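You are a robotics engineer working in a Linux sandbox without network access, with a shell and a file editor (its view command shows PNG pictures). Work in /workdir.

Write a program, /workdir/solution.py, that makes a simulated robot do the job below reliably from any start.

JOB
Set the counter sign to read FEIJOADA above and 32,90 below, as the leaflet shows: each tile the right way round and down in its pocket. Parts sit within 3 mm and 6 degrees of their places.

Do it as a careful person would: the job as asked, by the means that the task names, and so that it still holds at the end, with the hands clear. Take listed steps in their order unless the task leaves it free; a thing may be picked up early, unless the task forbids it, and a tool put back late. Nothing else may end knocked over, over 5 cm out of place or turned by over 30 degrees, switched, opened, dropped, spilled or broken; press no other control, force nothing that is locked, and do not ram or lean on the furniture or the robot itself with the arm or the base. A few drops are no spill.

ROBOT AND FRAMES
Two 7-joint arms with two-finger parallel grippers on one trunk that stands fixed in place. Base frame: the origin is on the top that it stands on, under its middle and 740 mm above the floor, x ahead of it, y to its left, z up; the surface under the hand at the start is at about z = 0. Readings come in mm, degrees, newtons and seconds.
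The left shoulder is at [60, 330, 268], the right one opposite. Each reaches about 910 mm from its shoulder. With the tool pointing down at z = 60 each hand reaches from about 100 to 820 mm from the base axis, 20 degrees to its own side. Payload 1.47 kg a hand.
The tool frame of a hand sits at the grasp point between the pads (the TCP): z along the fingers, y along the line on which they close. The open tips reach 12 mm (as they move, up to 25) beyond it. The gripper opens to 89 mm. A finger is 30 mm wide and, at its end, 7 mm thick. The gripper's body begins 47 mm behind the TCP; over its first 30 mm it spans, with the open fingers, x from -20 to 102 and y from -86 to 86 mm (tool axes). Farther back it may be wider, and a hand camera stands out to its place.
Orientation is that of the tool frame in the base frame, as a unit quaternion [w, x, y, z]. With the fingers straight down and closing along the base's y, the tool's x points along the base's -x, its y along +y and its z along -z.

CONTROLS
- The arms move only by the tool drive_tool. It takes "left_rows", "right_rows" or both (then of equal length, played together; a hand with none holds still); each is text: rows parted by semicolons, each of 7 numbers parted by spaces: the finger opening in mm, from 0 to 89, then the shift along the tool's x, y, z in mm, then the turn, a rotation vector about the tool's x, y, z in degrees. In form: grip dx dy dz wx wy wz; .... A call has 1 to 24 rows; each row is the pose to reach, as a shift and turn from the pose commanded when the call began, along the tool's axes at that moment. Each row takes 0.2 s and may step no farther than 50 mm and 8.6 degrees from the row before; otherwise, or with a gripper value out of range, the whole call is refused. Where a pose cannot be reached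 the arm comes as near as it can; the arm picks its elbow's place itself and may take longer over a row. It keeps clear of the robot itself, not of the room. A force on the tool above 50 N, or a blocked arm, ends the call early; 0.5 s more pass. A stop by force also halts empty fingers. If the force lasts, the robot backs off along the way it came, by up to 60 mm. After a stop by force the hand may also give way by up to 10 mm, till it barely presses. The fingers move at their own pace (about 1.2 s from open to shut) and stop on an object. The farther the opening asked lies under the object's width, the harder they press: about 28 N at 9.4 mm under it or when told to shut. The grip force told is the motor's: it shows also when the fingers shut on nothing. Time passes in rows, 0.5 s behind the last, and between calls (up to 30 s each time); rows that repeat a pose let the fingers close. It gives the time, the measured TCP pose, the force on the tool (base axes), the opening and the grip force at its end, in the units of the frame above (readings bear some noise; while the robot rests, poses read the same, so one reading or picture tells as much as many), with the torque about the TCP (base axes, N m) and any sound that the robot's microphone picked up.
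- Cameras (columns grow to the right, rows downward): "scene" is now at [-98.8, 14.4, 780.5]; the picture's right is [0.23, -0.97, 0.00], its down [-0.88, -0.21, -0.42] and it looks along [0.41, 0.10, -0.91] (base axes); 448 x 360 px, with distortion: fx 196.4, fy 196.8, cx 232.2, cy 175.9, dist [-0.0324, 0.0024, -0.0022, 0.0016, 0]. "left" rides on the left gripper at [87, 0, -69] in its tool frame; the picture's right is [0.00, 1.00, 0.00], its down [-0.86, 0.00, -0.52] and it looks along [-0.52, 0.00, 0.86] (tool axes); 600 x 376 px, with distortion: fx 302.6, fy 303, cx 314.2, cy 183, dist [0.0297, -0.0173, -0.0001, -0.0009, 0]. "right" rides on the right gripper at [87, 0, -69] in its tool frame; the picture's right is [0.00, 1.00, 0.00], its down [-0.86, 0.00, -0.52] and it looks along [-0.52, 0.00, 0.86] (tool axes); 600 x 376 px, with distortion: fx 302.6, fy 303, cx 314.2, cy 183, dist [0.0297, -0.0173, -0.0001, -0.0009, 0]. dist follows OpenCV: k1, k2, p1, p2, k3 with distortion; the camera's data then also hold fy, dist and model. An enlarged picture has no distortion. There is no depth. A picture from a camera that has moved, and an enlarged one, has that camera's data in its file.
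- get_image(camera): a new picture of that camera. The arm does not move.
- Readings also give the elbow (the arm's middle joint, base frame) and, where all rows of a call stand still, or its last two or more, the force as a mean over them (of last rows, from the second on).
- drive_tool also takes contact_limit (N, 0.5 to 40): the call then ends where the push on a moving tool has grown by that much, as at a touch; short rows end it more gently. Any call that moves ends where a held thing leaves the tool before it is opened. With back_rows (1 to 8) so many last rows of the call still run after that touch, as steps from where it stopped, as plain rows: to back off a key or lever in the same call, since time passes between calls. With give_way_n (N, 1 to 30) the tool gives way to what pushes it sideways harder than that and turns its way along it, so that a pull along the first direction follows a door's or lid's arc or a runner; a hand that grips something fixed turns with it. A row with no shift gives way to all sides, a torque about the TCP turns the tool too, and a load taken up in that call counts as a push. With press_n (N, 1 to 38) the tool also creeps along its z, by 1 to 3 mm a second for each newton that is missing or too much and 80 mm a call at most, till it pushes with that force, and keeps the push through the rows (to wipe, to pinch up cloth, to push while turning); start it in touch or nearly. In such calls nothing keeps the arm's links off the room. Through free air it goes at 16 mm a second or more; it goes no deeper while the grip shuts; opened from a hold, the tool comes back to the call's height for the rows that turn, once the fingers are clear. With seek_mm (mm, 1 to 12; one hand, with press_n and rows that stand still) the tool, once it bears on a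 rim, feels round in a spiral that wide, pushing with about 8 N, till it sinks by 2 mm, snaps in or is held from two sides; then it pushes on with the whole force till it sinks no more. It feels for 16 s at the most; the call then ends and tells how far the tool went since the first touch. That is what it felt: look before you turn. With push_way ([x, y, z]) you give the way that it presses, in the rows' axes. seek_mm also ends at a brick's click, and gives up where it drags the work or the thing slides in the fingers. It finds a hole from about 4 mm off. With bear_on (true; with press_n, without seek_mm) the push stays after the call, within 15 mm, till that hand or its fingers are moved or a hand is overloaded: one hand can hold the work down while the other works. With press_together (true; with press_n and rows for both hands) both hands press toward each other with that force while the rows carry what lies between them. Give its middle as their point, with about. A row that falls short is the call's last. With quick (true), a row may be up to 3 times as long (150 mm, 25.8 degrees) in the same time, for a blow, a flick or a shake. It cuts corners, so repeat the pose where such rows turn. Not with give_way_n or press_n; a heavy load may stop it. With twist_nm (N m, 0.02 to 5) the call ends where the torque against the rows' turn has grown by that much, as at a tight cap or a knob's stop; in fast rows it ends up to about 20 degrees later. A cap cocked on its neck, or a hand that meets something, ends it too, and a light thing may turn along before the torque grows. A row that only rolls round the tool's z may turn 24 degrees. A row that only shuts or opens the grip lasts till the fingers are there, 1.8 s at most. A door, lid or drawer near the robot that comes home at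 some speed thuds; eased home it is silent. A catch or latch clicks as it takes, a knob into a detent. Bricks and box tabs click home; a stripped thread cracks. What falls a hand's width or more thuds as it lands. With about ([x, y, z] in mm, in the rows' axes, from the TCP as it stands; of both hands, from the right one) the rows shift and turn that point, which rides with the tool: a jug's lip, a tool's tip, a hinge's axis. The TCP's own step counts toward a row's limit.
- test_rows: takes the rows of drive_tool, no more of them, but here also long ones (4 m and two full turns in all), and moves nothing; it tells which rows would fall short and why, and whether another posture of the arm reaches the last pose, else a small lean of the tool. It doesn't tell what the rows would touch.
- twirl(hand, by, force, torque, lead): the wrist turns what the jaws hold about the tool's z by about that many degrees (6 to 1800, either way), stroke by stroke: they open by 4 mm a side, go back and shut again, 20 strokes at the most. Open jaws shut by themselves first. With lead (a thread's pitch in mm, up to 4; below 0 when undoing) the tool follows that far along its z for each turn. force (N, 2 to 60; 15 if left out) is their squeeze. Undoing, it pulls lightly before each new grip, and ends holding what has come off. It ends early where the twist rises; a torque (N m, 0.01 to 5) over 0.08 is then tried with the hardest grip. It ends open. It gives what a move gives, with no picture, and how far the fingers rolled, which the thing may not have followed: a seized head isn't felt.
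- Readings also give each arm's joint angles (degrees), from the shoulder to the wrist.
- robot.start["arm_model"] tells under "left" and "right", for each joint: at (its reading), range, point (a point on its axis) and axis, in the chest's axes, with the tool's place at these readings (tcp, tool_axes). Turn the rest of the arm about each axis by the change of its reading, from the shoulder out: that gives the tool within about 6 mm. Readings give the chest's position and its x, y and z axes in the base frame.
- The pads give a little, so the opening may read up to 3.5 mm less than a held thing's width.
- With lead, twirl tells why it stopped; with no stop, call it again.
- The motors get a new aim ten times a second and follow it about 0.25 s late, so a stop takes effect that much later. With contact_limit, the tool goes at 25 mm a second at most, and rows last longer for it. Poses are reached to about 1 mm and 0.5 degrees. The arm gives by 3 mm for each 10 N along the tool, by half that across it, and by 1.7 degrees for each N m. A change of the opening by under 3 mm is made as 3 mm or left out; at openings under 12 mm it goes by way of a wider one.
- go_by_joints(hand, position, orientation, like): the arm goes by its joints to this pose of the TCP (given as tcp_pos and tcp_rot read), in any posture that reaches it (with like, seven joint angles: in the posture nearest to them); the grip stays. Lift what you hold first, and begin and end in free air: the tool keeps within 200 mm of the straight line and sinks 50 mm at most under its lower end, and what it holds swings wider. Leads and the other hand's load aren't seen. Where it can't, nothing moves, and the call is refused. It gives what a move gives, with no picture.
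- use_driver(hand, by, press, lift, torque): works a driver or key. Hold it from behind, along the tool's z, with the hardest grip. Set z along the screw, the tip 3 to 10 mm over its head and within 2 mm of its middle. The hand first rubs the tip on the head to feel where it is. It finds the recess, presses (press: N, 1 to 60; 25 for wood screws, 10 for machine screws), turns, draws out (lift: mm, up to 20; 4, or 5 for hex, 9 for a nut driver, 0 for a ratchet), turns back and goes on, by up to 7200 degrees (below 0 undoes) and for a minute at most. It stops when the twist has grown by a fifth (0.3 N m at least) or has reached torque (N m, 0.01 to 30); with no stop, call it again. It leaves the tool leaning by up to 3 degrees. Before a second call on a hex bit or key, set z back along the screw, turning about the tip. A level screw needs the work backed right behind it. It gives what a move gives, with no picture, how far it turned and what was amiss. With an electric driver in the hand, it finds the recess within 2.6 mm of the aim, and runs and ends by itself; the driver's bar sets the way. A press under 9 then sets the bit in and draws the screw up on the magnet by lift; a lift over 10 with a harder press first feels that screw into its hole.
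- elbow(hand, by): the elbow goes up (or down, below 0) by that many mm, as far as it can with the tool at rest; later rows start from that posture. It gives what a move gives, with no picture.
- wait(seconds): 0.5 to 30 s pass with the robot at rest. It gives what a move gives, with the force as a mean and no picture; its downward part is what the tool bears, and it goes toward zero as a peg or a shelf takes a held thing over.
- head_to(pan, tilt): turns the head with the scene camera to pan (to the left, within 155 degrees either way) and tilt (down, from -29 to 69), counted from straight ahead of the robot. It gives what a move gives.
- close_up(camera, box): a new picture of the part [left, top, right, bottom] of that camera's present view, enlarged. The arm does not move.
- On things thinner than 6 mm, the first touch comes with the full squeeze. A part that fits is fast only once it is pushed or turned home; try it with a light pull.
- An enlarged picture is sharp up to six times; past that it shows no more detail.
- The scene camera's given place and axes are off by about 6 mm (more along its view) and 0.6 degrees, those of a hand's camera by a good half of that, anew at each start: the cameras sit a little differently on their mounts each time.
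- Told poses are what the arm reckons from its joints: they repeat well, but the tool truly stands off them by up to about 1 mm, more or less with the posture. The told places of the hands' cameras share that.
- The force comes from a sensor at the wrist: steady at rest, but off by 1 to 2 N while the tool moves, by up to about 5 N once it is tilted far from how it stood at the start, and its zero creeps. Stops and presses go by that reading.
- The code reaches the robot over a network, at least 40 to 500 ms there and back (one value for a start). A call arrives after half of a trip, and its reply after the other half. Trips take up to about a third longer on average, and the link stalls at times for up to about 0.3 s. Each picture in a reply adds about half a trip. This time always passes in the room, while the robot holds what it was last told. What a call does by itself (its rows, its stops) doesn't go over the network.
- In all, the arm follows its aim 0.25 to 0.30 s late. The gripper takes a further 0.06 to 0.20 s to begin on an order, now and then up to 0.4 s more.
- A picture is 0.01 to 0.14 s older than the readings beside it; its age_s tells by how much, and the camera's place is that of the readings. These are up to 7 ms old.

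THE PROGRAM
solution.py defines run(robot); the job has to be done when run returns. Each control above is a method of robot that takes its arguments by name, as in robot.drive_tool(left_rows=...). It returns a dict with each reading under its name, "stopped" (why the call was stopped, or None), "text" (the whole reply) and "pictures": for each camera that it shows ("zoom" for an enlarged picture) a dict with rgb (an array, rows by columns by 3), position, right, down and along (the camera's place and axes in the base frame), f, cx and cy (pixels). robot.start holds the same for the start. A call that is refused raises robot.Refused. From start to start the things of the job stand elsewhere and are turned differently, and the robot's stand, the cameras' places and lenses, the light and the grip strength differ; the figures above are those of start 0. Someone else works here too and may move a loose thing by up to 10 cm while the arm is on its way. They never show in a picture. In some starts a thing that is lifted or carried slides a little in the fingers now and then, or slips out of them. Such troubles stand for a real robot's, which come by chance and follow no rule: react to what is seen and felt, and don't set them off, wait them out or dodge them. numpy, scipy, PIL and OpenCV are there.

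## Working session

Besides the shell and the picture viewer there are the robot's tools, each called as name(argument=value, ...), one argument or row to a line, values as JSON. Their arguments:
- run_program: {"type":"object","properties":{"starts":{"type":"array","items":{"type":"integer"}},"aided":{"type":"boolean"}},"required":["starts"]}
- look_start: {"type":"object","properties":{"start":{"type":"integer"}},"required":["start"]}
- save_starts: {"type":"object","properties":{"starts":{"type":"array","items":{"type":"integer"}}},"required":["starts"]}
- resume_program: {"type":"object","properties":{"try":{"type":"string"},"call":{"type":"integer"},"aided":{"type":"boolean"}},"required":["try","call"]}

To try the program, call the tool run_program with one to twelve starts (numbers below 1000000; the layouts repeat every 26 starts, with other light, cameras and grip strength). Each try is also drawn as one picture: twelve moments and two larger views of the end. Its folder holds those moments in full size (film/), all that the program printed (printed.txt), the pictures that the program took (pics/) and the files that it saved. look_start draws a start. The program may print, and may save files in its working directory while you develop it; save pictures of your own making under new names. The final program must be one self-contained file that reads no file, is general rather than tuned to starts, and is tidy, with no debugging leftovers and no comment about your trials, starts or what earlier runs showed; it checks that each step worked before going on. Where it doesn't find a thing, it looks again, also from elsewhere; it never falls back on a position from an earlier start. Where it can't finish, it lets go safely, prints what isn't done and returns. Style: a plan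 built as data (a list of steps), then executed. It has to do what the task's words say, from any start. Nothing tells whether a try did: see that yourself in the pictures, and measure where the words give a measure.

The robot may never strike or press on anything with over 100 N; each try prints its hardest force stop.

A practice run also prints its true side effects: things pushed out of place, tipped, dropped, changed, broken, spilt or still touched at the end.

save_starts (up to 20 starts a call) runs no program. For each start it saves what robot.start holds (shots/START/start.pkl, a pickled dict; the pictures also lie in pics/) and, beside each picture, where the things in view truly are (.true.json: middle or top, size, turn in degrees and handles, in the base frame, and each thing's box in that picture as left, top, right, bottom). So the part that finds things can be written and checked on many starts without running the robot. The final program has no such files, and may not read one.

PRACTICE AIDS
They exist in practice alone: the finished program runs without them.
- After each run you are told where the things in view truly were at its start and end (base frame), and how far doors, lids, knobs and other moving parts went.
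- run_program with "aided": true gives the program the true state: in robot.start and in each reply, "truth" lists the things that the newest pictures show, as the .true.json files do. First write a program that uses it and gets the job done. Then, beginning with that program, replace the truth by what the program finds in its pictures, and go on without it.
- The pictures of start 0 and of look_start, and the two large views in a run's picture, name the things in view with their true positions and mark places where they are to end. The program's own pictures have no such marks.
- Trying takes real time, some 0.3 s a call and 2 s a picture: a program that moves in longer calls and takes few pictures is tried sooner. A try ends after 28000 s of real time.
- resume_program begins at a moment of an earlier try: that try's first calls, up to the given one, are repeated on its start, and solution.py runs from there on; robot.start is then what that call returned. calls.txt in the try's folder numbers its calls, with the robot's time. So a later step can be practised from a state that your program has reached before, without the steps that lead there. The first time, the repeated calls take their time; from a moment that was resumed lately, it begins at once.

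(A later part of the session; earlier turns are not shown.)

```bash
cd /workdir; cat kin.py devlib.py main.py; cat t_vis.py
```

```text
import numpy as np
from scipy.spatial.transform import Rotation as Rot
def R_of(q): return Rot.from_quat([q[1],q[2],q[3],q[0]]).as_matrix()
def q_of(R):
    q=Rot.from_matrix(R).as_quat(); return [float(q[3]),float(q[0]),float(q[1]),float(q[2])]
def rot(axis,deg):
    a=np.asarray(axis,float); return Rot.from_rotvec(a/np.linalg.norm(a)*np.radians(deg)).as_matrix()
def down(yaw, lean=0):
    R=np.array([[-1,0,0],[0,1,0],[0,0,-1.]])
    return rot([0,0,1],yaw)@R@rot([0,1,0],lean)
class Arm:
    def __init__(s,start,h):
        m=start['arm_model'][h]; s.at=np.array(m['at']); s.range=np.array(m['range'])
        c=np.array(start['chest position'])
        s.pt=np.array(m['point'])+c; s.ax=np.array(m['axis']); s.ax/=np.linalg.norm(s.ax,axis=1)[:,None]
        s.tcp=np.array(m['tcp'])+c; s.R=np.array(m['tool_axes']).T
    def fk(s,q):
        R=np.eye(3); t=np.zeros(3); P=[];A=[]
        for i in range(7):
            P.append(R@s.pt[i]+t); A.append(R@s.ax[i])
            Ri=rot(s.ax[i],q[i]-s.at[i]); t=R@(s.pt[i]-Ri@s.pt[i])+t; R=R@Ri
        return R@s.tcp+t,R@s.R,np.array(P),np.array(A)
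    def ik(s,p,R,q0,fix3=True):
        q=np.array(q0,float)
        for it in range(100):
            pp,RR,P,A=s.fk(q)
            e=np.r_[p-pp,300*Rot.from_matrix(R@RR.T).as_rotvec()]
            if np.linalg.norm(e)<.1: break
            J=np.vstack([np.cross(A,pp-P).T,300*A.T])
            if fix3: J[:,2]=0
            dq=np.degrees(J.T@np.linalg.solve(J@J.T+25*np.eye(6),e))
            q+=dq*min(1,15/np.abs(dq).max())
        return q,np.linalg.norm(e)
import pickle
class Dev:
    def __init__(s,robot):
        s.robot=robot; s.r=robot.start; s.arm={h:Arm(robot.start,h) for h in ('left','right')}; s.shots=[]; s.g={'left':89,'right':89}
    def pose(s,h): return np.array(s.r[h+'_tcp_pos']),R_of(s.r[h+'_tcp_rot'])
    def brief(s,h,tag=''):
        r=s.r; print(tag,h,r['clock'],r[h+'_tcp_pos'],r[h+'_joint angles'],'gap',r[h+'_finger_gap'],r[h+'_gripper_force'],'F',r[h+'_wrist_force'],r['stopped'])
    def rows(s,h,p,R,g=None,step=40,n=None):
        if g is not None: s.g[h]=g
        p0,R0=s.pose(h)
        d=R0.T@(np.array(p)-p0); w=Rot.from_matrix(R0.T@R).as_rotvec(degrees=True)
        n=n or int(max(np.linalg.norm(d)/step,np.linalg.norm(w)/8,1))+1
        return ';'.join(' '.join(f'{v:.2f}' for v in [s.g[h],*(d*k/n),*(w*k/n)]) for k in range(1,n+1))
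    def move(s,h,p,R,g=None,step=40,**kw):
        s.r=s.robot.drive_tool(**{h+'_rows':s.rows(h,p,R,g,step)},**kw); s.brief(h,'move')
    def grip(s,h,g):
        s.g[h]=g; s.r=s.robot.drive_tool(**{h+'_rows':f'{g} 0 0 0 0 0 0'}); s.brief(h,'grip')
    def natural(s,h,p,R):
        a=s.arm[h]; sg=-1 if h=='left' else 1
        b=np.degrees(np.arctan2(p[1]-a.pt[0][1],p[0]-a.pt[0][0])); y=np.degrees(np.arctan2(R[1,0],R[0,0]))
        q,e=a.ik(np.array(p,float),R,[sg*b,0,0,120,0,60,(sg*(b-y)+180)%360-180])
        q[6]=(q[6]+180)%360-180
        return q
    def go(s,h,p,R,like=None):
        q=s.natural(h,p,R) if like is None else like
        try:
            s.r=s.robot.go_by_joints(hand=h,position=[float(v) for v in p],orientation=q_of(R),like=[float(v) for v in q]); s.brief(h,'go')
        except s.robot.Refused as e: print('refused',h,p,np.round(q),e)
    def shot(s,cam,tag,box=None):
        z=s.robot.close_up(camera=cam,box=box) if box else s.robot.get_image(camera=cam)
        p=dict(z['pictures']['zoom' if box else cam]); p['tag']=tag; p['cam']=cam; p['truth']=z.get('truth'); p['box']=box
        p['tcp']={h:s.pose(h) for h in ('left','right')}; p['gap']={h:s.r[h+'_finger_gap'] for h in ('left','right')}
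        s.shots.append(p); return p
    def save(s): pickle.dump(s.shots,open('shots.pkl','wb'))
    def cam_pose(s,target,yaw,dist,lean=31):
        R=down(yaw,lean); c=np.array(target)-dist*(R@np.array([-.518,0,.855]))
        return c-R@np.array([87,0,-69.]),R
def run(robot):
    d=Dev(robot); d.brief=lambda *a:None
    T=robot.start['truth']; sg=[t for t in T if t['name']=='counter sign'][0]['centre']
    def view(h,c,yaw,tilt):
        R=down(yaw,31-tilt); d.go(h,np.array(c)-R@np.array([87,0,-69.]),R)
    def goq(h,q):
        p,R,_,_=d.arm[h].fk(q); d.go(h,p,R,like=q)
    try:
        for h,s in (('left',1),('right',-1)):
            p,R=d.pose(h); d.move(h,[min(p[0],400),p[1],380],R)
        for h,s in (('right',-1),('left',1)):
            d.go(h,[380,s*380,400],down(180))
        for h,s in (('right',-1),('left',1)):
            nine=[t for t in T if 'nine' in t['name']]
            if h=='right' and nine and 260<nine[0]['centre'][0]<270:
                p,R=d.cam_pose([*nine[0]['centre'][:2],18],180,260,31); d.go(h,p,R)
                d.shot(h,'tile 9',[264,152,364,215]); d.shot(h,'tilew 9',[234,133,394,233])
            view(h,[470,s*330,500],180,15); d.shot(h,'front')
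            view(h,[170,s*640,480],-90*s,15); d.shot(h,'outer')
            goq(h,[-125,-10,0,105,0,85,0])
        d.r=robot.head_to(pan=0,tilt=65); d.shot('scene','scene')
        for u in (110,220): d.shot('scene','scenez',[u,160,u+135,268])
    finally: d.save()
from sol import *
import pickle,time,sys
L=pickle.load(open('layouts.pkl','rb')); rd=Reader()
for s in map(int,sys.argv[1:]):
    l=L[s]; S=pickle.load(open(l['dir']+'/shots.pkl','rb')); t0=time.time()
    pics=[Picture(p,p['cam'],np.zeros(6)) for p in S if p['tag'] in ('front','outer','scenez')]
    sc=[Picture(p,p['cam'],np.zeros(6)) for p in S if p['tag']=='scene'][0]
    sg,a=find_sign(sc); lf,b=find_leaflet(sc,sg); e=sg-l['sign']
    t1=time.time(); seen=set(); bad=[]; worst=0;wy=0; mins=1
    for p in pics:
        for t in rd.tiles(p,shift(320,0,18),(440,900),lambda s:True):
            d=[np.hypot(t.place[0]-u[1],t.place[1]-u[2]) for u in l['tiles']]; k=int(np.argmin(d)); u=l['tiles'][k]
            m=180 if t.glyph in 'IO0' else 360
            dy=(np.degrees(np.arctan2(t.pose[1,0],t.pose[0,0]))-u[3]+m/2)%m-m/2
            if d[k]>25 or u[0]!=t.glyph or abs(dy)>6: bad.append((p.data['tag'],t.glyph,u[0],t.place[:2].round().tolist(),round(dy),round(rd.score(p,t.glyph,t.pose),2)))
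            else: seen.add(k); worst=max(worst,d[k]); wy=max(wy,abs(dy)); mins=min(mins,rd.score(p,t.glyph,t.pose))
    print(s,'sign',e.round(1),round(a,2),'leaf',(lf-l['leaflet']-e*[1,1,0]).round(),round(b,2),'miss',[u[:3] for k,u in enumerate(l['tiles']) if k not in seen],'bad',bad,f'{worst:.0f}mm {wy:.1f}deg {mins:.2f} t {t1-t0:.1f} {time.time()-t1:.1f}',flush=True)
```

```bash
cd /workdir; ls runs; ls runs/007_start0 runs/007_start0/pics; python3 -c "
import pickle,numpy as np
L=pickle.load(open('layouts.pkl','rb'))
for s in range(26):
    l=L[s]; print(s,l['dir'],'sign',l['sign'],'leaf',l['leaflet'],' '.join(f'{g}({x:.0f},{y:.0f},{w:.0f})' for g,x,y,w in l['tiles']))
st=pickle.load(open('shots/0/start.pkl','rb'))
print(st.keys()); print(st['arm_model'])
"
```

```text
002_start1
004_start0
005_start0
006_start0
007_start0
008_start1
008_start5
009_start0
009_start10
009_start11
009_start12
009_start13
009_start2
009_start3
009_start4
009_start6
009_start7
009_start8
009_start9
010_start14
010_start15
010_start16
010_start17
010_start18
010_start19
010_start20
010_start21
010_start22
010_start23
010_start24
010_start25
runs/007_start0:
calls.txt
film
film.png
pics
printed.txt
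shots.pkl
solution.py

runs/007_start0/pics:
000_left.json
000_left.png
000_right.json
000_right.png
000_scene.json
000_scene.png
006_right.json
006_right.png
012_right.json
012_right.png
020_left.json
020_left.png
025_left.json
025_left.png
034_left.json
034_left.png
036_left.json
036_left.png
039_left.json
039_left.png
042_left.json
042_left.png
045_left.json
045_left.png
0 runs/009_start0 sign (256.0, 100.0, -90.0) leaf (516.0, 33.0, -93.0) F(427,-250,137) E(144,-142,133) I(406,511,-89) J(268,357,-74) O(204,-203,-5) D(384,-382,-142) A(168,-317,-77) 3(189,331,149) 2(316,-125,-145) 9(101,-251,-82) 0(285,633,93) R(370,350,-93) 5(285,430,-83) A(68,422,-41) P(200,510,-100)
1 runs/008_start1 sign (306.0, 250.0, -90.0) leaf (566.0, 132.0, -90.0) F(457,-174,110) E(255,-38,-76) I(462,603,-57) J(281,496,92) O(369,-8,-37) A(199,592,82) D(338,-165,-69) A(294,-246,171) 3(52,441,-176) 2(297,-94,-92) 9(113,49,-29) 0(298,783,15) R(420,500,-93) 5(335,580,-83) P(250,660,-100)
2 runs/009_start2 sign (306.0, 100.0, -90.0) leaf (590.0, 26.0, -81.0) F(453,-297,148) E(120,-137,172) I(494,454,-139) J(310,351,-83) O(361,-138,84) D(256,-283,134) A(105,-244,-60) 3(176,349,-98) 2(333,-208,9) 9(265,-198,-78) 0(247,582,-124) R(420,350,-93) 5(335,430,-83) P(250,510,-100) A(158,427,-131)
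3 runs/009_start3 sign (306.0, 150.0, -90.0) leaf (606.0, 132.0, -79.0) F(455,-197,33) E(174,-146,110) I(551,439,-48) J(216,384,90) O(285,-104,-95) D(528,-252,-103) A(343,-307,142) 3(247,478,157) 2(384,-188,-179) 9(267,-246,-85) 0(348,548,-87) R(420,400,-93) 5(335,480,-83) P(250,560,-100) A(85,518,-83)
4 runs/009_start4 sign (306.0, 50.0, -90.0) leaf (575.0, -18.0, -92.0) F(524,-288,-129) E(132,-101,105) I(564,317,-5) J(243,308,-96) O(358,-223,-63) A(328,315,-168) D(350,-471,-121) A(220,-410,145) 3(124,208,130) 2(400,-320,173) 9(275,-227,-86) 0(502,441,-110) 5(335,380,-83) R(420,300,-93) P(250,460,-100)
5 runs/008_start5 sign (256.0, 300.0, -90.0) leaf (562.0, 264.0, -86.0) F(328,-108,-41) E(-2,104,-129) I(459,652,105) J(156,547,19) O(313,68,-118) A(137,636,-133) D(197,-68,97) A(129,-170,-93) 3(103,425,-8) 2(299,-40,-34) 9(80,-108,6) 0(370,736,49) R(370,550,-93) P(200,710,-100) 5(285,630,-83)
6 runs/009_start6 sign (256.0, 0.0, -90.0) leaf (560.0, -18.0, -84.0) F(440,-286,17) E(94,-203,-164) I(512,323,160) J(202,235,-25) O(273,-224,-121) A(44,234,75) D(202,-442,105) A(131,-411,23) 3(134,222,54) 2(372,-321,63) 9(183,-257,-111) 0(437,444,-52) 5(285,330,-83) R(370,250,-93) P(200,410,-100)
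7 runs/009_start7 sign (306.0, 250.0, -90.0) leaf (556.0, 246.0, -86.0) F(477,-77,72) E(213,-124,140) I(500,561,63) O(372,-2,-156) A(356,520,-91) D(479,-249,74) A(164,-218,93) 2(312,-87,39) 9(251,31,-70) 0(413,597,-88) R(420,500,-93) 5(335,580,-83) J(224,517,-128) 3(133,519,-8) P(250,660,-100)
8 runs/009_start8 sign (306.0, 0.0, -90.0) leaf (580.0, 32.0, -85.0) F(483,-256,42) E(176,-148,-159) I(449,383,44) J(348,230,-174) O(303,-237,-148) A(176,317,36) D(196,-238,-178) A(77,-243,-26) 3(268,238,-28) 2(439,-326,-172) 9(252,-308,148) 0(355,433,62) 5(335,330,-83) P(250,410,-100) R(420,250,-93)
9 runs/009_start9 sign (256.0, -100.0, -90.0) leaf (538.0, -193.0, -106.0) F(423,-507,99) E(176,-332,93) I(557,221,168) J(266,125,62) O(314,-357,-4) A(70,116,148) D(254,-571,53) A(74,-485,-114) 3(109,2,-41) 2(338,-476,-150) 9(230,-405,24) 0(380,289,5) 5(285,230,-83) P(200,310,-100) R(370,150,-93)
10 runs/009_start10 sign (306.0, 150.0, -90.0) leaf (597.0, 165.0, -81.0) F(462,-196,-116) E(144,-17,70) I(493,513,-131) J(346,397,8) O(402,-81,170) D(271,-288,-65) A(240,-218,98) 3(181,412,-51) 2(315,-136,23) 9(111,-219,-56) 0(355,641,94) R(420,400,-93) 5(335,480,-83) A(166,509,66) P(250,560,-100)
11 runs/009_start11 sign (306.0, 150.0, -90.0) leaf (607.0, 130.0, -96.0) F(444,-129,-78) E(210,-71,-1) I(570,481,-26) J(351,413,-78) O(286,-96,-176) D(346,-224,90) A(179,-295,-135) 3(231,380,-147) 2(352,-123,-85) 9(202,-187,-15) 0(237,497,94) R(420,400,-93) 5(335,480,-83) P(250,560,-100) A(96,456,-42)
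12 runs/009_start12 sign (306.0, 50.0, -90.0) leaf (607.0, 143.0, -99.0) F(491,-152,-1) E(150,-71,43) I(412,394,-149) J(342,308,-9) O(339,-218,-166) A(220,334,99) D(359,-383,-112) A(259,-220,68) 3(62,245,1) 2(442,-213,-10) 9(176,-177,-74) 0(406,482,9) 5(335,380,-83) R(420,300,-93) P(250,460,-100)
13 runs/009_start13 sign (306.0, 50.0, -90.0) leaf (569.0, -2.0, -84.0) F(492,-315,164) E(237,-195,79) I(556,312,50) J(278,281,-30) O(367,-205,118) A(194,329,-1) D(350,-446,117) A(278,-348,-85) 3(97,157,38) 2(401,-287,-12) 9(173,-311,157) 0(397,443,-80) 5(335,380,-83) R(420,300,-93) P(250,460,-100)
14 runs/010_start14 sign (306.0, 250.0, -90.0) leaf (571.0, 157.0, -102.0) F(367,-129,141) E(98,-16,105) I(402,599,-108) J(324,520,177) O(308,-28,52) D(453,-255,127) A(346,-231,-125) 2(377,11,-79) 9(224,-97,100) 0(233,731,146) R(420,500,-93) 5(335,580,-83) A(140,542,15) 3(151,461,-4) P(250,660,-100)
15 runs/010_start15 sign (306.0, 50.0, -90.0) leaf (577.0, 166.0, -89.0) F(536,-282,94) E(182,-177,-57) I(488,465,-122) J(347,309,-121) O(482,-145,-106) D(298,-341,-2) A(226,-337,-49) 3(164,196,121) 2(298,-172,-15) 9(130,-257,7) 0(355,488,-84) 5(335,380,-83) R(420,300,-93) P(250,460,-100) A(144,390,-120)
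16 runs/010_start16 sign (306.0, 50.0, -90.0) leaf (597.0, 38.0, -95.0) F(408,-266,-8) E(295,-188,58) I(418,368,106) J(321,309,97) O(441,-99,-34) A(261,352,-180) D(458,-333,-115) A(279,-425,137) 3(157,223,118) 2(257,-314,79) 9(163,-224,-106) 0(391,500,-92) 5(335,380,-83) R(420,300,-93) P(250,460,-100)
17 runs/010_start17 sign (306.0, 150.0, -90.0) leaf (590.0, 187.0, -92.0) F(428,-170,129) E(299,-88,-105) I(556,506,-134) J(294,375,71) O(467,-71,-2) A(248,447,-88) D(412,-314,61) A(177,-307,165) 3(162,401,-77) 2(237,-189,39) 9(171,-222,-148) 0(301,641,-58) R(420,400,-93) 5(335,480,-83) P(250,560,-100)
18 runs/010_start18 sign (256.0, 150.0, -90.0) leaf (551.0, 87.0, -78.0) F(359,-130,142) E(100,-134,-61) I(367,461,43) J(266,393,-131) O(214,-98,159) D(339,-306,-37) A(218,-335,-87) 3(187,392,-116) 2(267,-239,-138) 9(182,-270,155) 0(294,577,-15) R(370,400,-93) 5(285,480,-83) A(44,464,-111) P(200,560,-100)
19 runs/010_start19 sign (306.0, 150.0, -90.0) leaf (585.0, 202.0, -91.0) F(449,-230,153) E(148,-2,1) I(494,528,5) J(337,401,-168) O(426,-77,75) D(315,-284,-129) A(111,-205,86) 3(169,381,-108) 2(316,-78,5) 9(168,-73,172) 0(501,616,102) R(420,400,-93) 5(335,480,-83) P(250,560,-100) A(195,478,-57)
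20 runs/010_start20 sign (256.0, 300.0, -90.0) leaf (526.0, 281.0, -105.0) F(486,6,-32) E(11,233,-32) I(454,673,-102) J(284,525,-101) O(230,35,-171) A(135,613,-156) D(352,-85,-13) A(219,-87,26) 2(166,9,34) 9(31,88,-45) 0(375,632,-64) R(370,550,-93) 3(64,430,-72) 5(285,630,-83) P(200,710,-100)
21 runs/010_start21 sign (306.0, 250.0, -90.0) leaf (580.0, 355.0, -97.0) F(436,52,-81) E(170,140,-61) I(406,633,72) J(301,506,126) O(267,26,-128) D(371,-230,72) A(277,-136,-31) 2(382,-114,-16) 9(124,40,99) 0(418,696,-112) R(420,500,-93) 5(335,580,-83) A(76,494,26) 3(184,482,-52) P(250,660,-100)
22 runs/010_start22 sign (306.0, 250.0, -90.0) leaf (576.0, 237.0, -91.0) F(429,-31,68) E(205,-77,-17) I(415,606,-48) J(256,496,159) O(335,-8,-162) D(344,-280,-8) A(208,-217,-58) 2(458,-93,83) 9(285,-84,-85) 0(347,712,-165) R(420,500,-93) 5(335,580,-83) A(140,513,-96) 3(107,440,36) P(250,660,-100)
23 runs/010_start23 sign (306.0, 100.0, -90.0) leaf (580.0, 152.0, -92.0) F(446,-209,174) E(105,-51,106) I(612,426,65) J(308,344,-83) O(449,-123,-150) A(195,435,155) D(283,-384,16) A(161,-351,154) 3(167,305,-115) 2(252,-137,-139) 9(355,-276,101) 0(331,526,67) R(420,350,-93) 5(335,430,-83) P(250,510,-100)
24 runs/010_start24 sign (306.0, 100.0, -90.0) leaf (586.0, 70.0, -76.0) F(536,-215,50) E(173,-93,47) I(502,422,74) J(307,331,-109) O(289,-141,-113) A(180,418,-120) D(425,-286,171) A(155,-277,121) 3(159,335,118) 2(395,-222,15) 9(302,-247,66) 0(542,506,122) R(420,350,-93) 5(335,430,-83) P(250,510,-100)
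25 runs/010_start25 sign (256.0, 200.0, -90.0) leaf (565.0, 308.0, -83.0) F(392,-183,-5) E(209,-51,162) I(384,579,156) J(305,437,-12) O(343,-75,-133) D(208,-223,161) A(21,-194,-79) 2(297,-179,-6) 9(116,-175,-49) 0(248,470,-6) R(370,450,-93) 5(285,530,-83) 3(158,488,177) A(97,561,42) P(200,610,-100)
dict_keys(['stopped', 'text', 'clock', 'left_tcp_pos', 'left_tcp_rot', 'left_wrist_force', 'left_ft_torque', 'left_finger_gap', 'left_gripper_force', 'left_joint angles', 'left_elbow', 'right_tcp_pos', 'right_tcp_rot', 'right_wrist_force', 'right_ft_torque', 'right_finger_gap', 'right_gripper_force', 'right_joint angles', 'right_elbow', 'chest position', 'chest axes', 'head pan, tilt', 'pictures', 'arm_model'])
{'left': {'at': [49.43, -17.18, -11.9, 122.33, -3.63, 74.57, -140.98], 'range': [[-175.0, 175.0], [-116.0, 118.0], [-175.0, 175.0], [-3.0, 181.0], [-175.0, 175.0], [-95.0, 178.0], [-175.0, 175.0]], 'point': [[60.0, 330.0, 0.0], [60.0, 330.0, 0.0], [3.7, 395.7, 280.0], [43.9, 365.5, 295.1], [319.5, 148.5, 278.3], [319.5, 148.5, 278.3], [378.5, 100.7, 181.2]], 'axis': [[0.0, 0.0, -1.0], [0.7596, 0.6504, 0.0], [0.1921, -0.2243, -0.9554], [0.6151, 0.7861, -0.0609], [-0.7488, 0.6067, 0.2668], [0.6295, 0.777, 0.0001], [0.0006, -0.0006, 1.0]], 'slides': [False, False, False, False, False, False, False], 'tcp': [378.4, 100.8, 31.4], 'tool_axes': [[-1.0, -0.0001, 0.0006], [-0.0001, 1.0, 0.0006], [-0.0006, 0.0006, -1.0]]}, 'right': {'at': [73.26, -45.73, -39.03, 121.43, -27.03, 96.32, -139.43], 'range': [[-175.0, 175.0], [-116.0, 118.0], [-175.0, 175.0], [-3.0, 181.0], [-175.0, 175.0], [-95.0, 178.0], [-175.0, 175.0]], 'point': [[60.0, -330.0, 0.0], [60.0, -330.0, 0.0], [-0.4, -530.9, 204.6], [39.4, -513.2, 233.8], [315.2, -323.6, 340.3], [315.2, -323.6, 340.3], [373.1, -274.3, 243.3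]], 'axis': [[0.0, 0.0, 1.0], [-0.9576, 0.288, 0.0], [-0.2062, -0.6857, 0.6981], [-0.6173, 0.6447, 0.4509], [0.7554, 0.6459, 0.1106], [-0.6498, 0.7601, -0.0009], [0.001, -0.0003, -1.0]], 'slides': [False, False, False, False, False, False, False], 'tcp': [373.2, -274.3, 93.6], 'tool_axes': [[-1.0, 0.0007, -0.001], [0.0007, 1.0, -0.0003], [0.001, -0.0003, -1.0]]}}
```

View /workdir/start0/pics/000_scene.png

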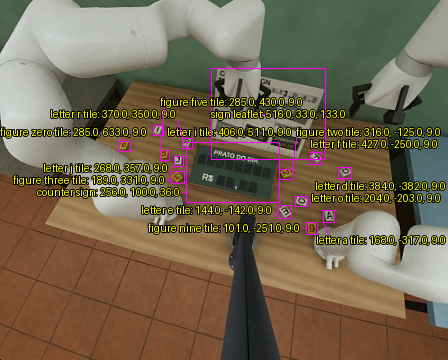

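```bash
cd /workdir; grep -rn "short" runs/*/printed.txt | cut -c1-420 | head -8; cut -c1-260 runs/007_start0/printed.txt | tail -32; python3 -c "
import pickle
S=pickle.load(open('runs/007_start0/shots.pkl','rb'))
for p in S: print(p['tag'],p['cam'],p['rgb'].shape,p['gap'],[ (t['name'],t['centre'],{k:v for k,v in t.items() if k not in('name','centre','box','size')}) for t in (p['truth'] or []) if ' j ' in t['name']])
"
```

```text
runs/006_start0/printed.txt:44:dict_keys(['stopped', 'text', 'left hand would fall short', 'pictures']) left hand would fall short: row 2, 3, 4, 5, 6 (row 2: the arm would meet the other arm; short by 35.0 mm and 0.0 degrees; no clear posture reaches the last pose from here)
runs/006_start0/printed.txt:45:dict_keys(['stopped', 'text', 'left hand would fall short', 'pictures']) left hand would fall short: row 2, 3, 4, 5, 6 (row 2: the arm would meet the other arm; short by 35.0 mm and 3.0 degrees; no clear posture reaches the last pose from here)
runs/006_start0/printed.txt:46:dict_keys(['stopped', 'text', 'left hand would fall short', 'pictures']) left hand would fall short: row 1, 2, 3, 4, 5, 6, 7 (row 1: the arm would meet the other arm; short by 9.0 mm and 2.0 degrees; no clear posture reaches the last pose from here)
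go left 2.0 [299.6, 330.5, 400.4] [1.5, -43.2, -1.0, 124.3, -0.6, 99.0, -89.0] gap 88.8 0.0 F [-0.1, -0.1, -0.6] None
go right 7.8 [372.7, -274.1, 420.0] [7.7, -27.8, 1.7, 111.4, 0.8, 96.4, 99.0] gap 88.8 0.1 F [-0.2, 0.0, 0.1] None
go left 9.8 [531.1, 330.4, 391.2] [2.7, 0.2, -2.7, 89.7, 0.0, 90.3, -90.1] gap 88.8 0.1 F [0.1, 0.1, -0.1] None
go right 12.1 [249.7, -265.6, 436.5] [-47.6, -43.7, 0.8, 133.4, 49.1, 129.0, 61.5] gap 88.8 0.1 F [-0.3, -0.1, -0.3] None
go right 14.9 [373.0, -274.1, 420.4] [9.3, -27.6, 0.5, 111.2, 0.3, 96.5, 99.8] gap 88.8 0.0 F [-0.2, 0.1, 0.4] None
go left 17.9 [59.5, 800.9, 391.4] [-42.8, 0.2, -47.4, 89.8, 0.2, 90.2, -90.2] gap 88.8 0.0 F [0.3, -0.1, -0.4] None
go right 20.1 [229.1, -135.9, 437.1] [-5.9, -45.7, -0.4, 136.7, 55.5, 111.7, 74.8] gap 88.8 0.0 F [-1.1, -0.2, -0.5] None
go right 22.9 [372.8, -274.5, 419.6] [9.1, -27.9, 0.5, 111.5, 0.5, 96.2, 99.6] gap 88.8 0.0 F [-0.3, 0.0, -0.2] None
go right 26.8 [61.6, -800.8, 391.2] [-76.8, -0.3, -13.0, 90.4, 0.0, 89.6, 90.1] gap 88.8 0.1 F [0.2, 0.4, -0.4] None
go left 29.6 [531.5, 331.8, 391.5] [2.0, 0.1, -2.2, 89.9, -0.1, 90.0, -90.1] gap 88.8 0.1 F [0.1, 0.2, -0.4] None
go left 35.3 [372.8, 273.9, 420.1] [9.1, -27.8, 0.9, 111.4, 0.2, 96.3, 99.8] gap 88.8 0.1 F [-0.1, -0.2, -0.3] None
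go left 37.6 [230.1, 135.9, 437.1] [-5.9, -45.7, -0.4, 136.7, 55.5, 111.5, 75.0] gap 88.8 0.0 F [-0.3, 1.0, -0.4] None
go left 40.4 [373.4, 273.9, 420.1] [9.2, -27.6, 0.6, 111.2, 0.4, 96.5, 99.9] gap 88.8 0.0 F [-0.2, 0.2, -0.4] None
go left 42.1 [300.0, 330.2, 299.4] [0.9, -48.5, -0.7, 143.9, -0.4, 84.5, 90.5] gap 88.8 0.1 F [0.0, 0.4, 0.1] None
go left 44.0 [268.1, 356.7, 99.9] [-7.3, -47.0, -0.1, 176.7, 0.0, 50.4, 98.6] gap 88.8 0.0 F [-0.4, 0.1, -0.6] None
move left 46.1 [267.7, 357.0, 45.5] [-7.6, -32.1, 0.2, 180.7, 0.3, 31.5, 98.4] gap 55.9 0.1 F [0.2, 0.2, -0.9] None
grip left 47.3 [268.0, 357.1, 45.5] [-7.6, -32.1, 0.2, 180.7, 0.3, 31.3, 98.4] gap 55.9 0.0 F [0.2, -0.1, -0.5] None
move left 48.6 [268.0, 357.1, 31.6] [-7.6, -26.6, 0.3, 181.0, 0.4, 25.7, 98.3] gap 55.9 0.1 F [-0.2, 0.1, -0.4] None
grip left 50.5 [268.0, 357.1, 31.7] [-7.6, -26.8, 0.3, 181.0, 0.4, 25.6, 98.3] gap 42.2 27.9 F [-0.1, 0.2, 0.0] None
grip left 51.6 [268.0, 357.1, 31.7] [-7.6, -26.8, 0.3, 181.0, 0.4, 25.6, 98.3] gap 42.2 27.6 F [-0.2, 0.1, 0.0] None
move left 53.4 [268.2, 356.8, 160.4] [-7.3, -55.0, -0.1, 169.6, -0.1, 65.4, 98.6] gap 42.2 27.7 F [-0.3, 0.2, -0.7] None
go left 56.3 [254.2, 119.9, 141.7] [51.5, -38.3, 3.0, 167.9, -15.0, 42.6, 154.5] gap 42.2 28.1 F [0.0, 0.2, -1.0] None
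move left 58.3 [267.4, 120.7, 92.7] [45.5, -26.9, 4.8, 170.5, -20.2, 27.8, 157.0] gap 42.2 27.8 F [-0.1, 0.4, -0.2] None
clock: 66.8
left_tcp_pos: [271.1, 120.6, 78.4]
left_tcp_rot: [0.092, 0.707, 0.696, 0.09]
left_wrist_
 left 66.8 [271.1, 120.6, 78.4] [42.6, -22.9, 6.2, 170.7, -21.6, 23.4, 156.9] gap 42.2 28.2 F [-0.5, -1.0, -0.1] stopped in row 4 (left hand): it sank and bears again, or is held from two sides; the commanded pose is now the measured one
height 25.03878192026368
grip left 68.9 [271.1, 120.7, 78.4] [42.6, -22.8, 6.2, 170.7, -21.6, 23.4, 156.9] gap 50.0 0.0 F [0.3, 0.1, -0.7] None
move left 70.2 [254.3, 119.7, 141.4] [49.4, -38.9, 5.4, 168.5, -12.9, 41.6, 152.6] gap 50.0 0.0 F [-0.3, -0.1, -0.1] None
side right (376, 600, 3) {'left': 88.8, 'right': 88.8} [('letter j tile', [268.0, 357.0, 9.0], {'yaw': -74.0, 'tilt': 0, 'foot_top_z': [0.0, 18.0]})]
back right (376, 600, 3) {'left': 88.8, 'right': 88.8} [('letter j tile', [268.0, 357.0, 9.0], {'yaw': -74.0, 'tilt': 0, 'foot_top_z': [0.0, 18.0]})]
backR left (376, 600, 3) {'left': 88.8, 'right': 88.8} [('letter j tile', [268.0, 357.0, 9.0], {'yaw': -74.0, 'tilt': 0, 'foot_top_z': [0.0, 18.0]})]
hover left (376, 600, 3) {'left': 88.8, 'right': 88.8} [('letter j tile', [268.0, 357.0, 9.0], {'yaw': -74.0, 'tilt': 0, 'foot_top_z': [0.0, 18.0]})]
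held left (376, 600, 3) {'left': 42.2, 'right': 88.8} [('letter j tile', [268.0, 357.0, 138.0], {'yaw': -74.0, 'tilt': 0, 'foot_top_z': [129.0, 147.0]})]
over left (376, 600, 3) {'left': 42.2, 'right': 88.8} [('letter j tile', [261.0, 119.0, 120.0], {'yaw': -90.0, 'tilt': 15, 'foot_top_z': [106.0, 134.0]})]
near left (376, 600, 3) {'left': 42.2, 'right': 88.8} [('letter j tile', [273.0, 120.0, 71.0], {'yaw': -90.0, 'tilt': 15, 'foot_top_z': [57.0, 85.0]})]
in left (376, 600, 3) {'left': 42.2, 'right': 88.8} [('letter j tile', [277.0, 120.0, 57.0], {'yaw': -91.0, 'tilt': 15, 'foot_top_z': [43.0, 71.0]})]
after left (376, 600, 3) {'left': 50.0, 'right': 88.8} [('letter j tile', [277.0, 120.0, 57.0], {'yaw': -91.0, 'tilt': 15, 'foot_top_z': [42.0, 71.0]})]
```

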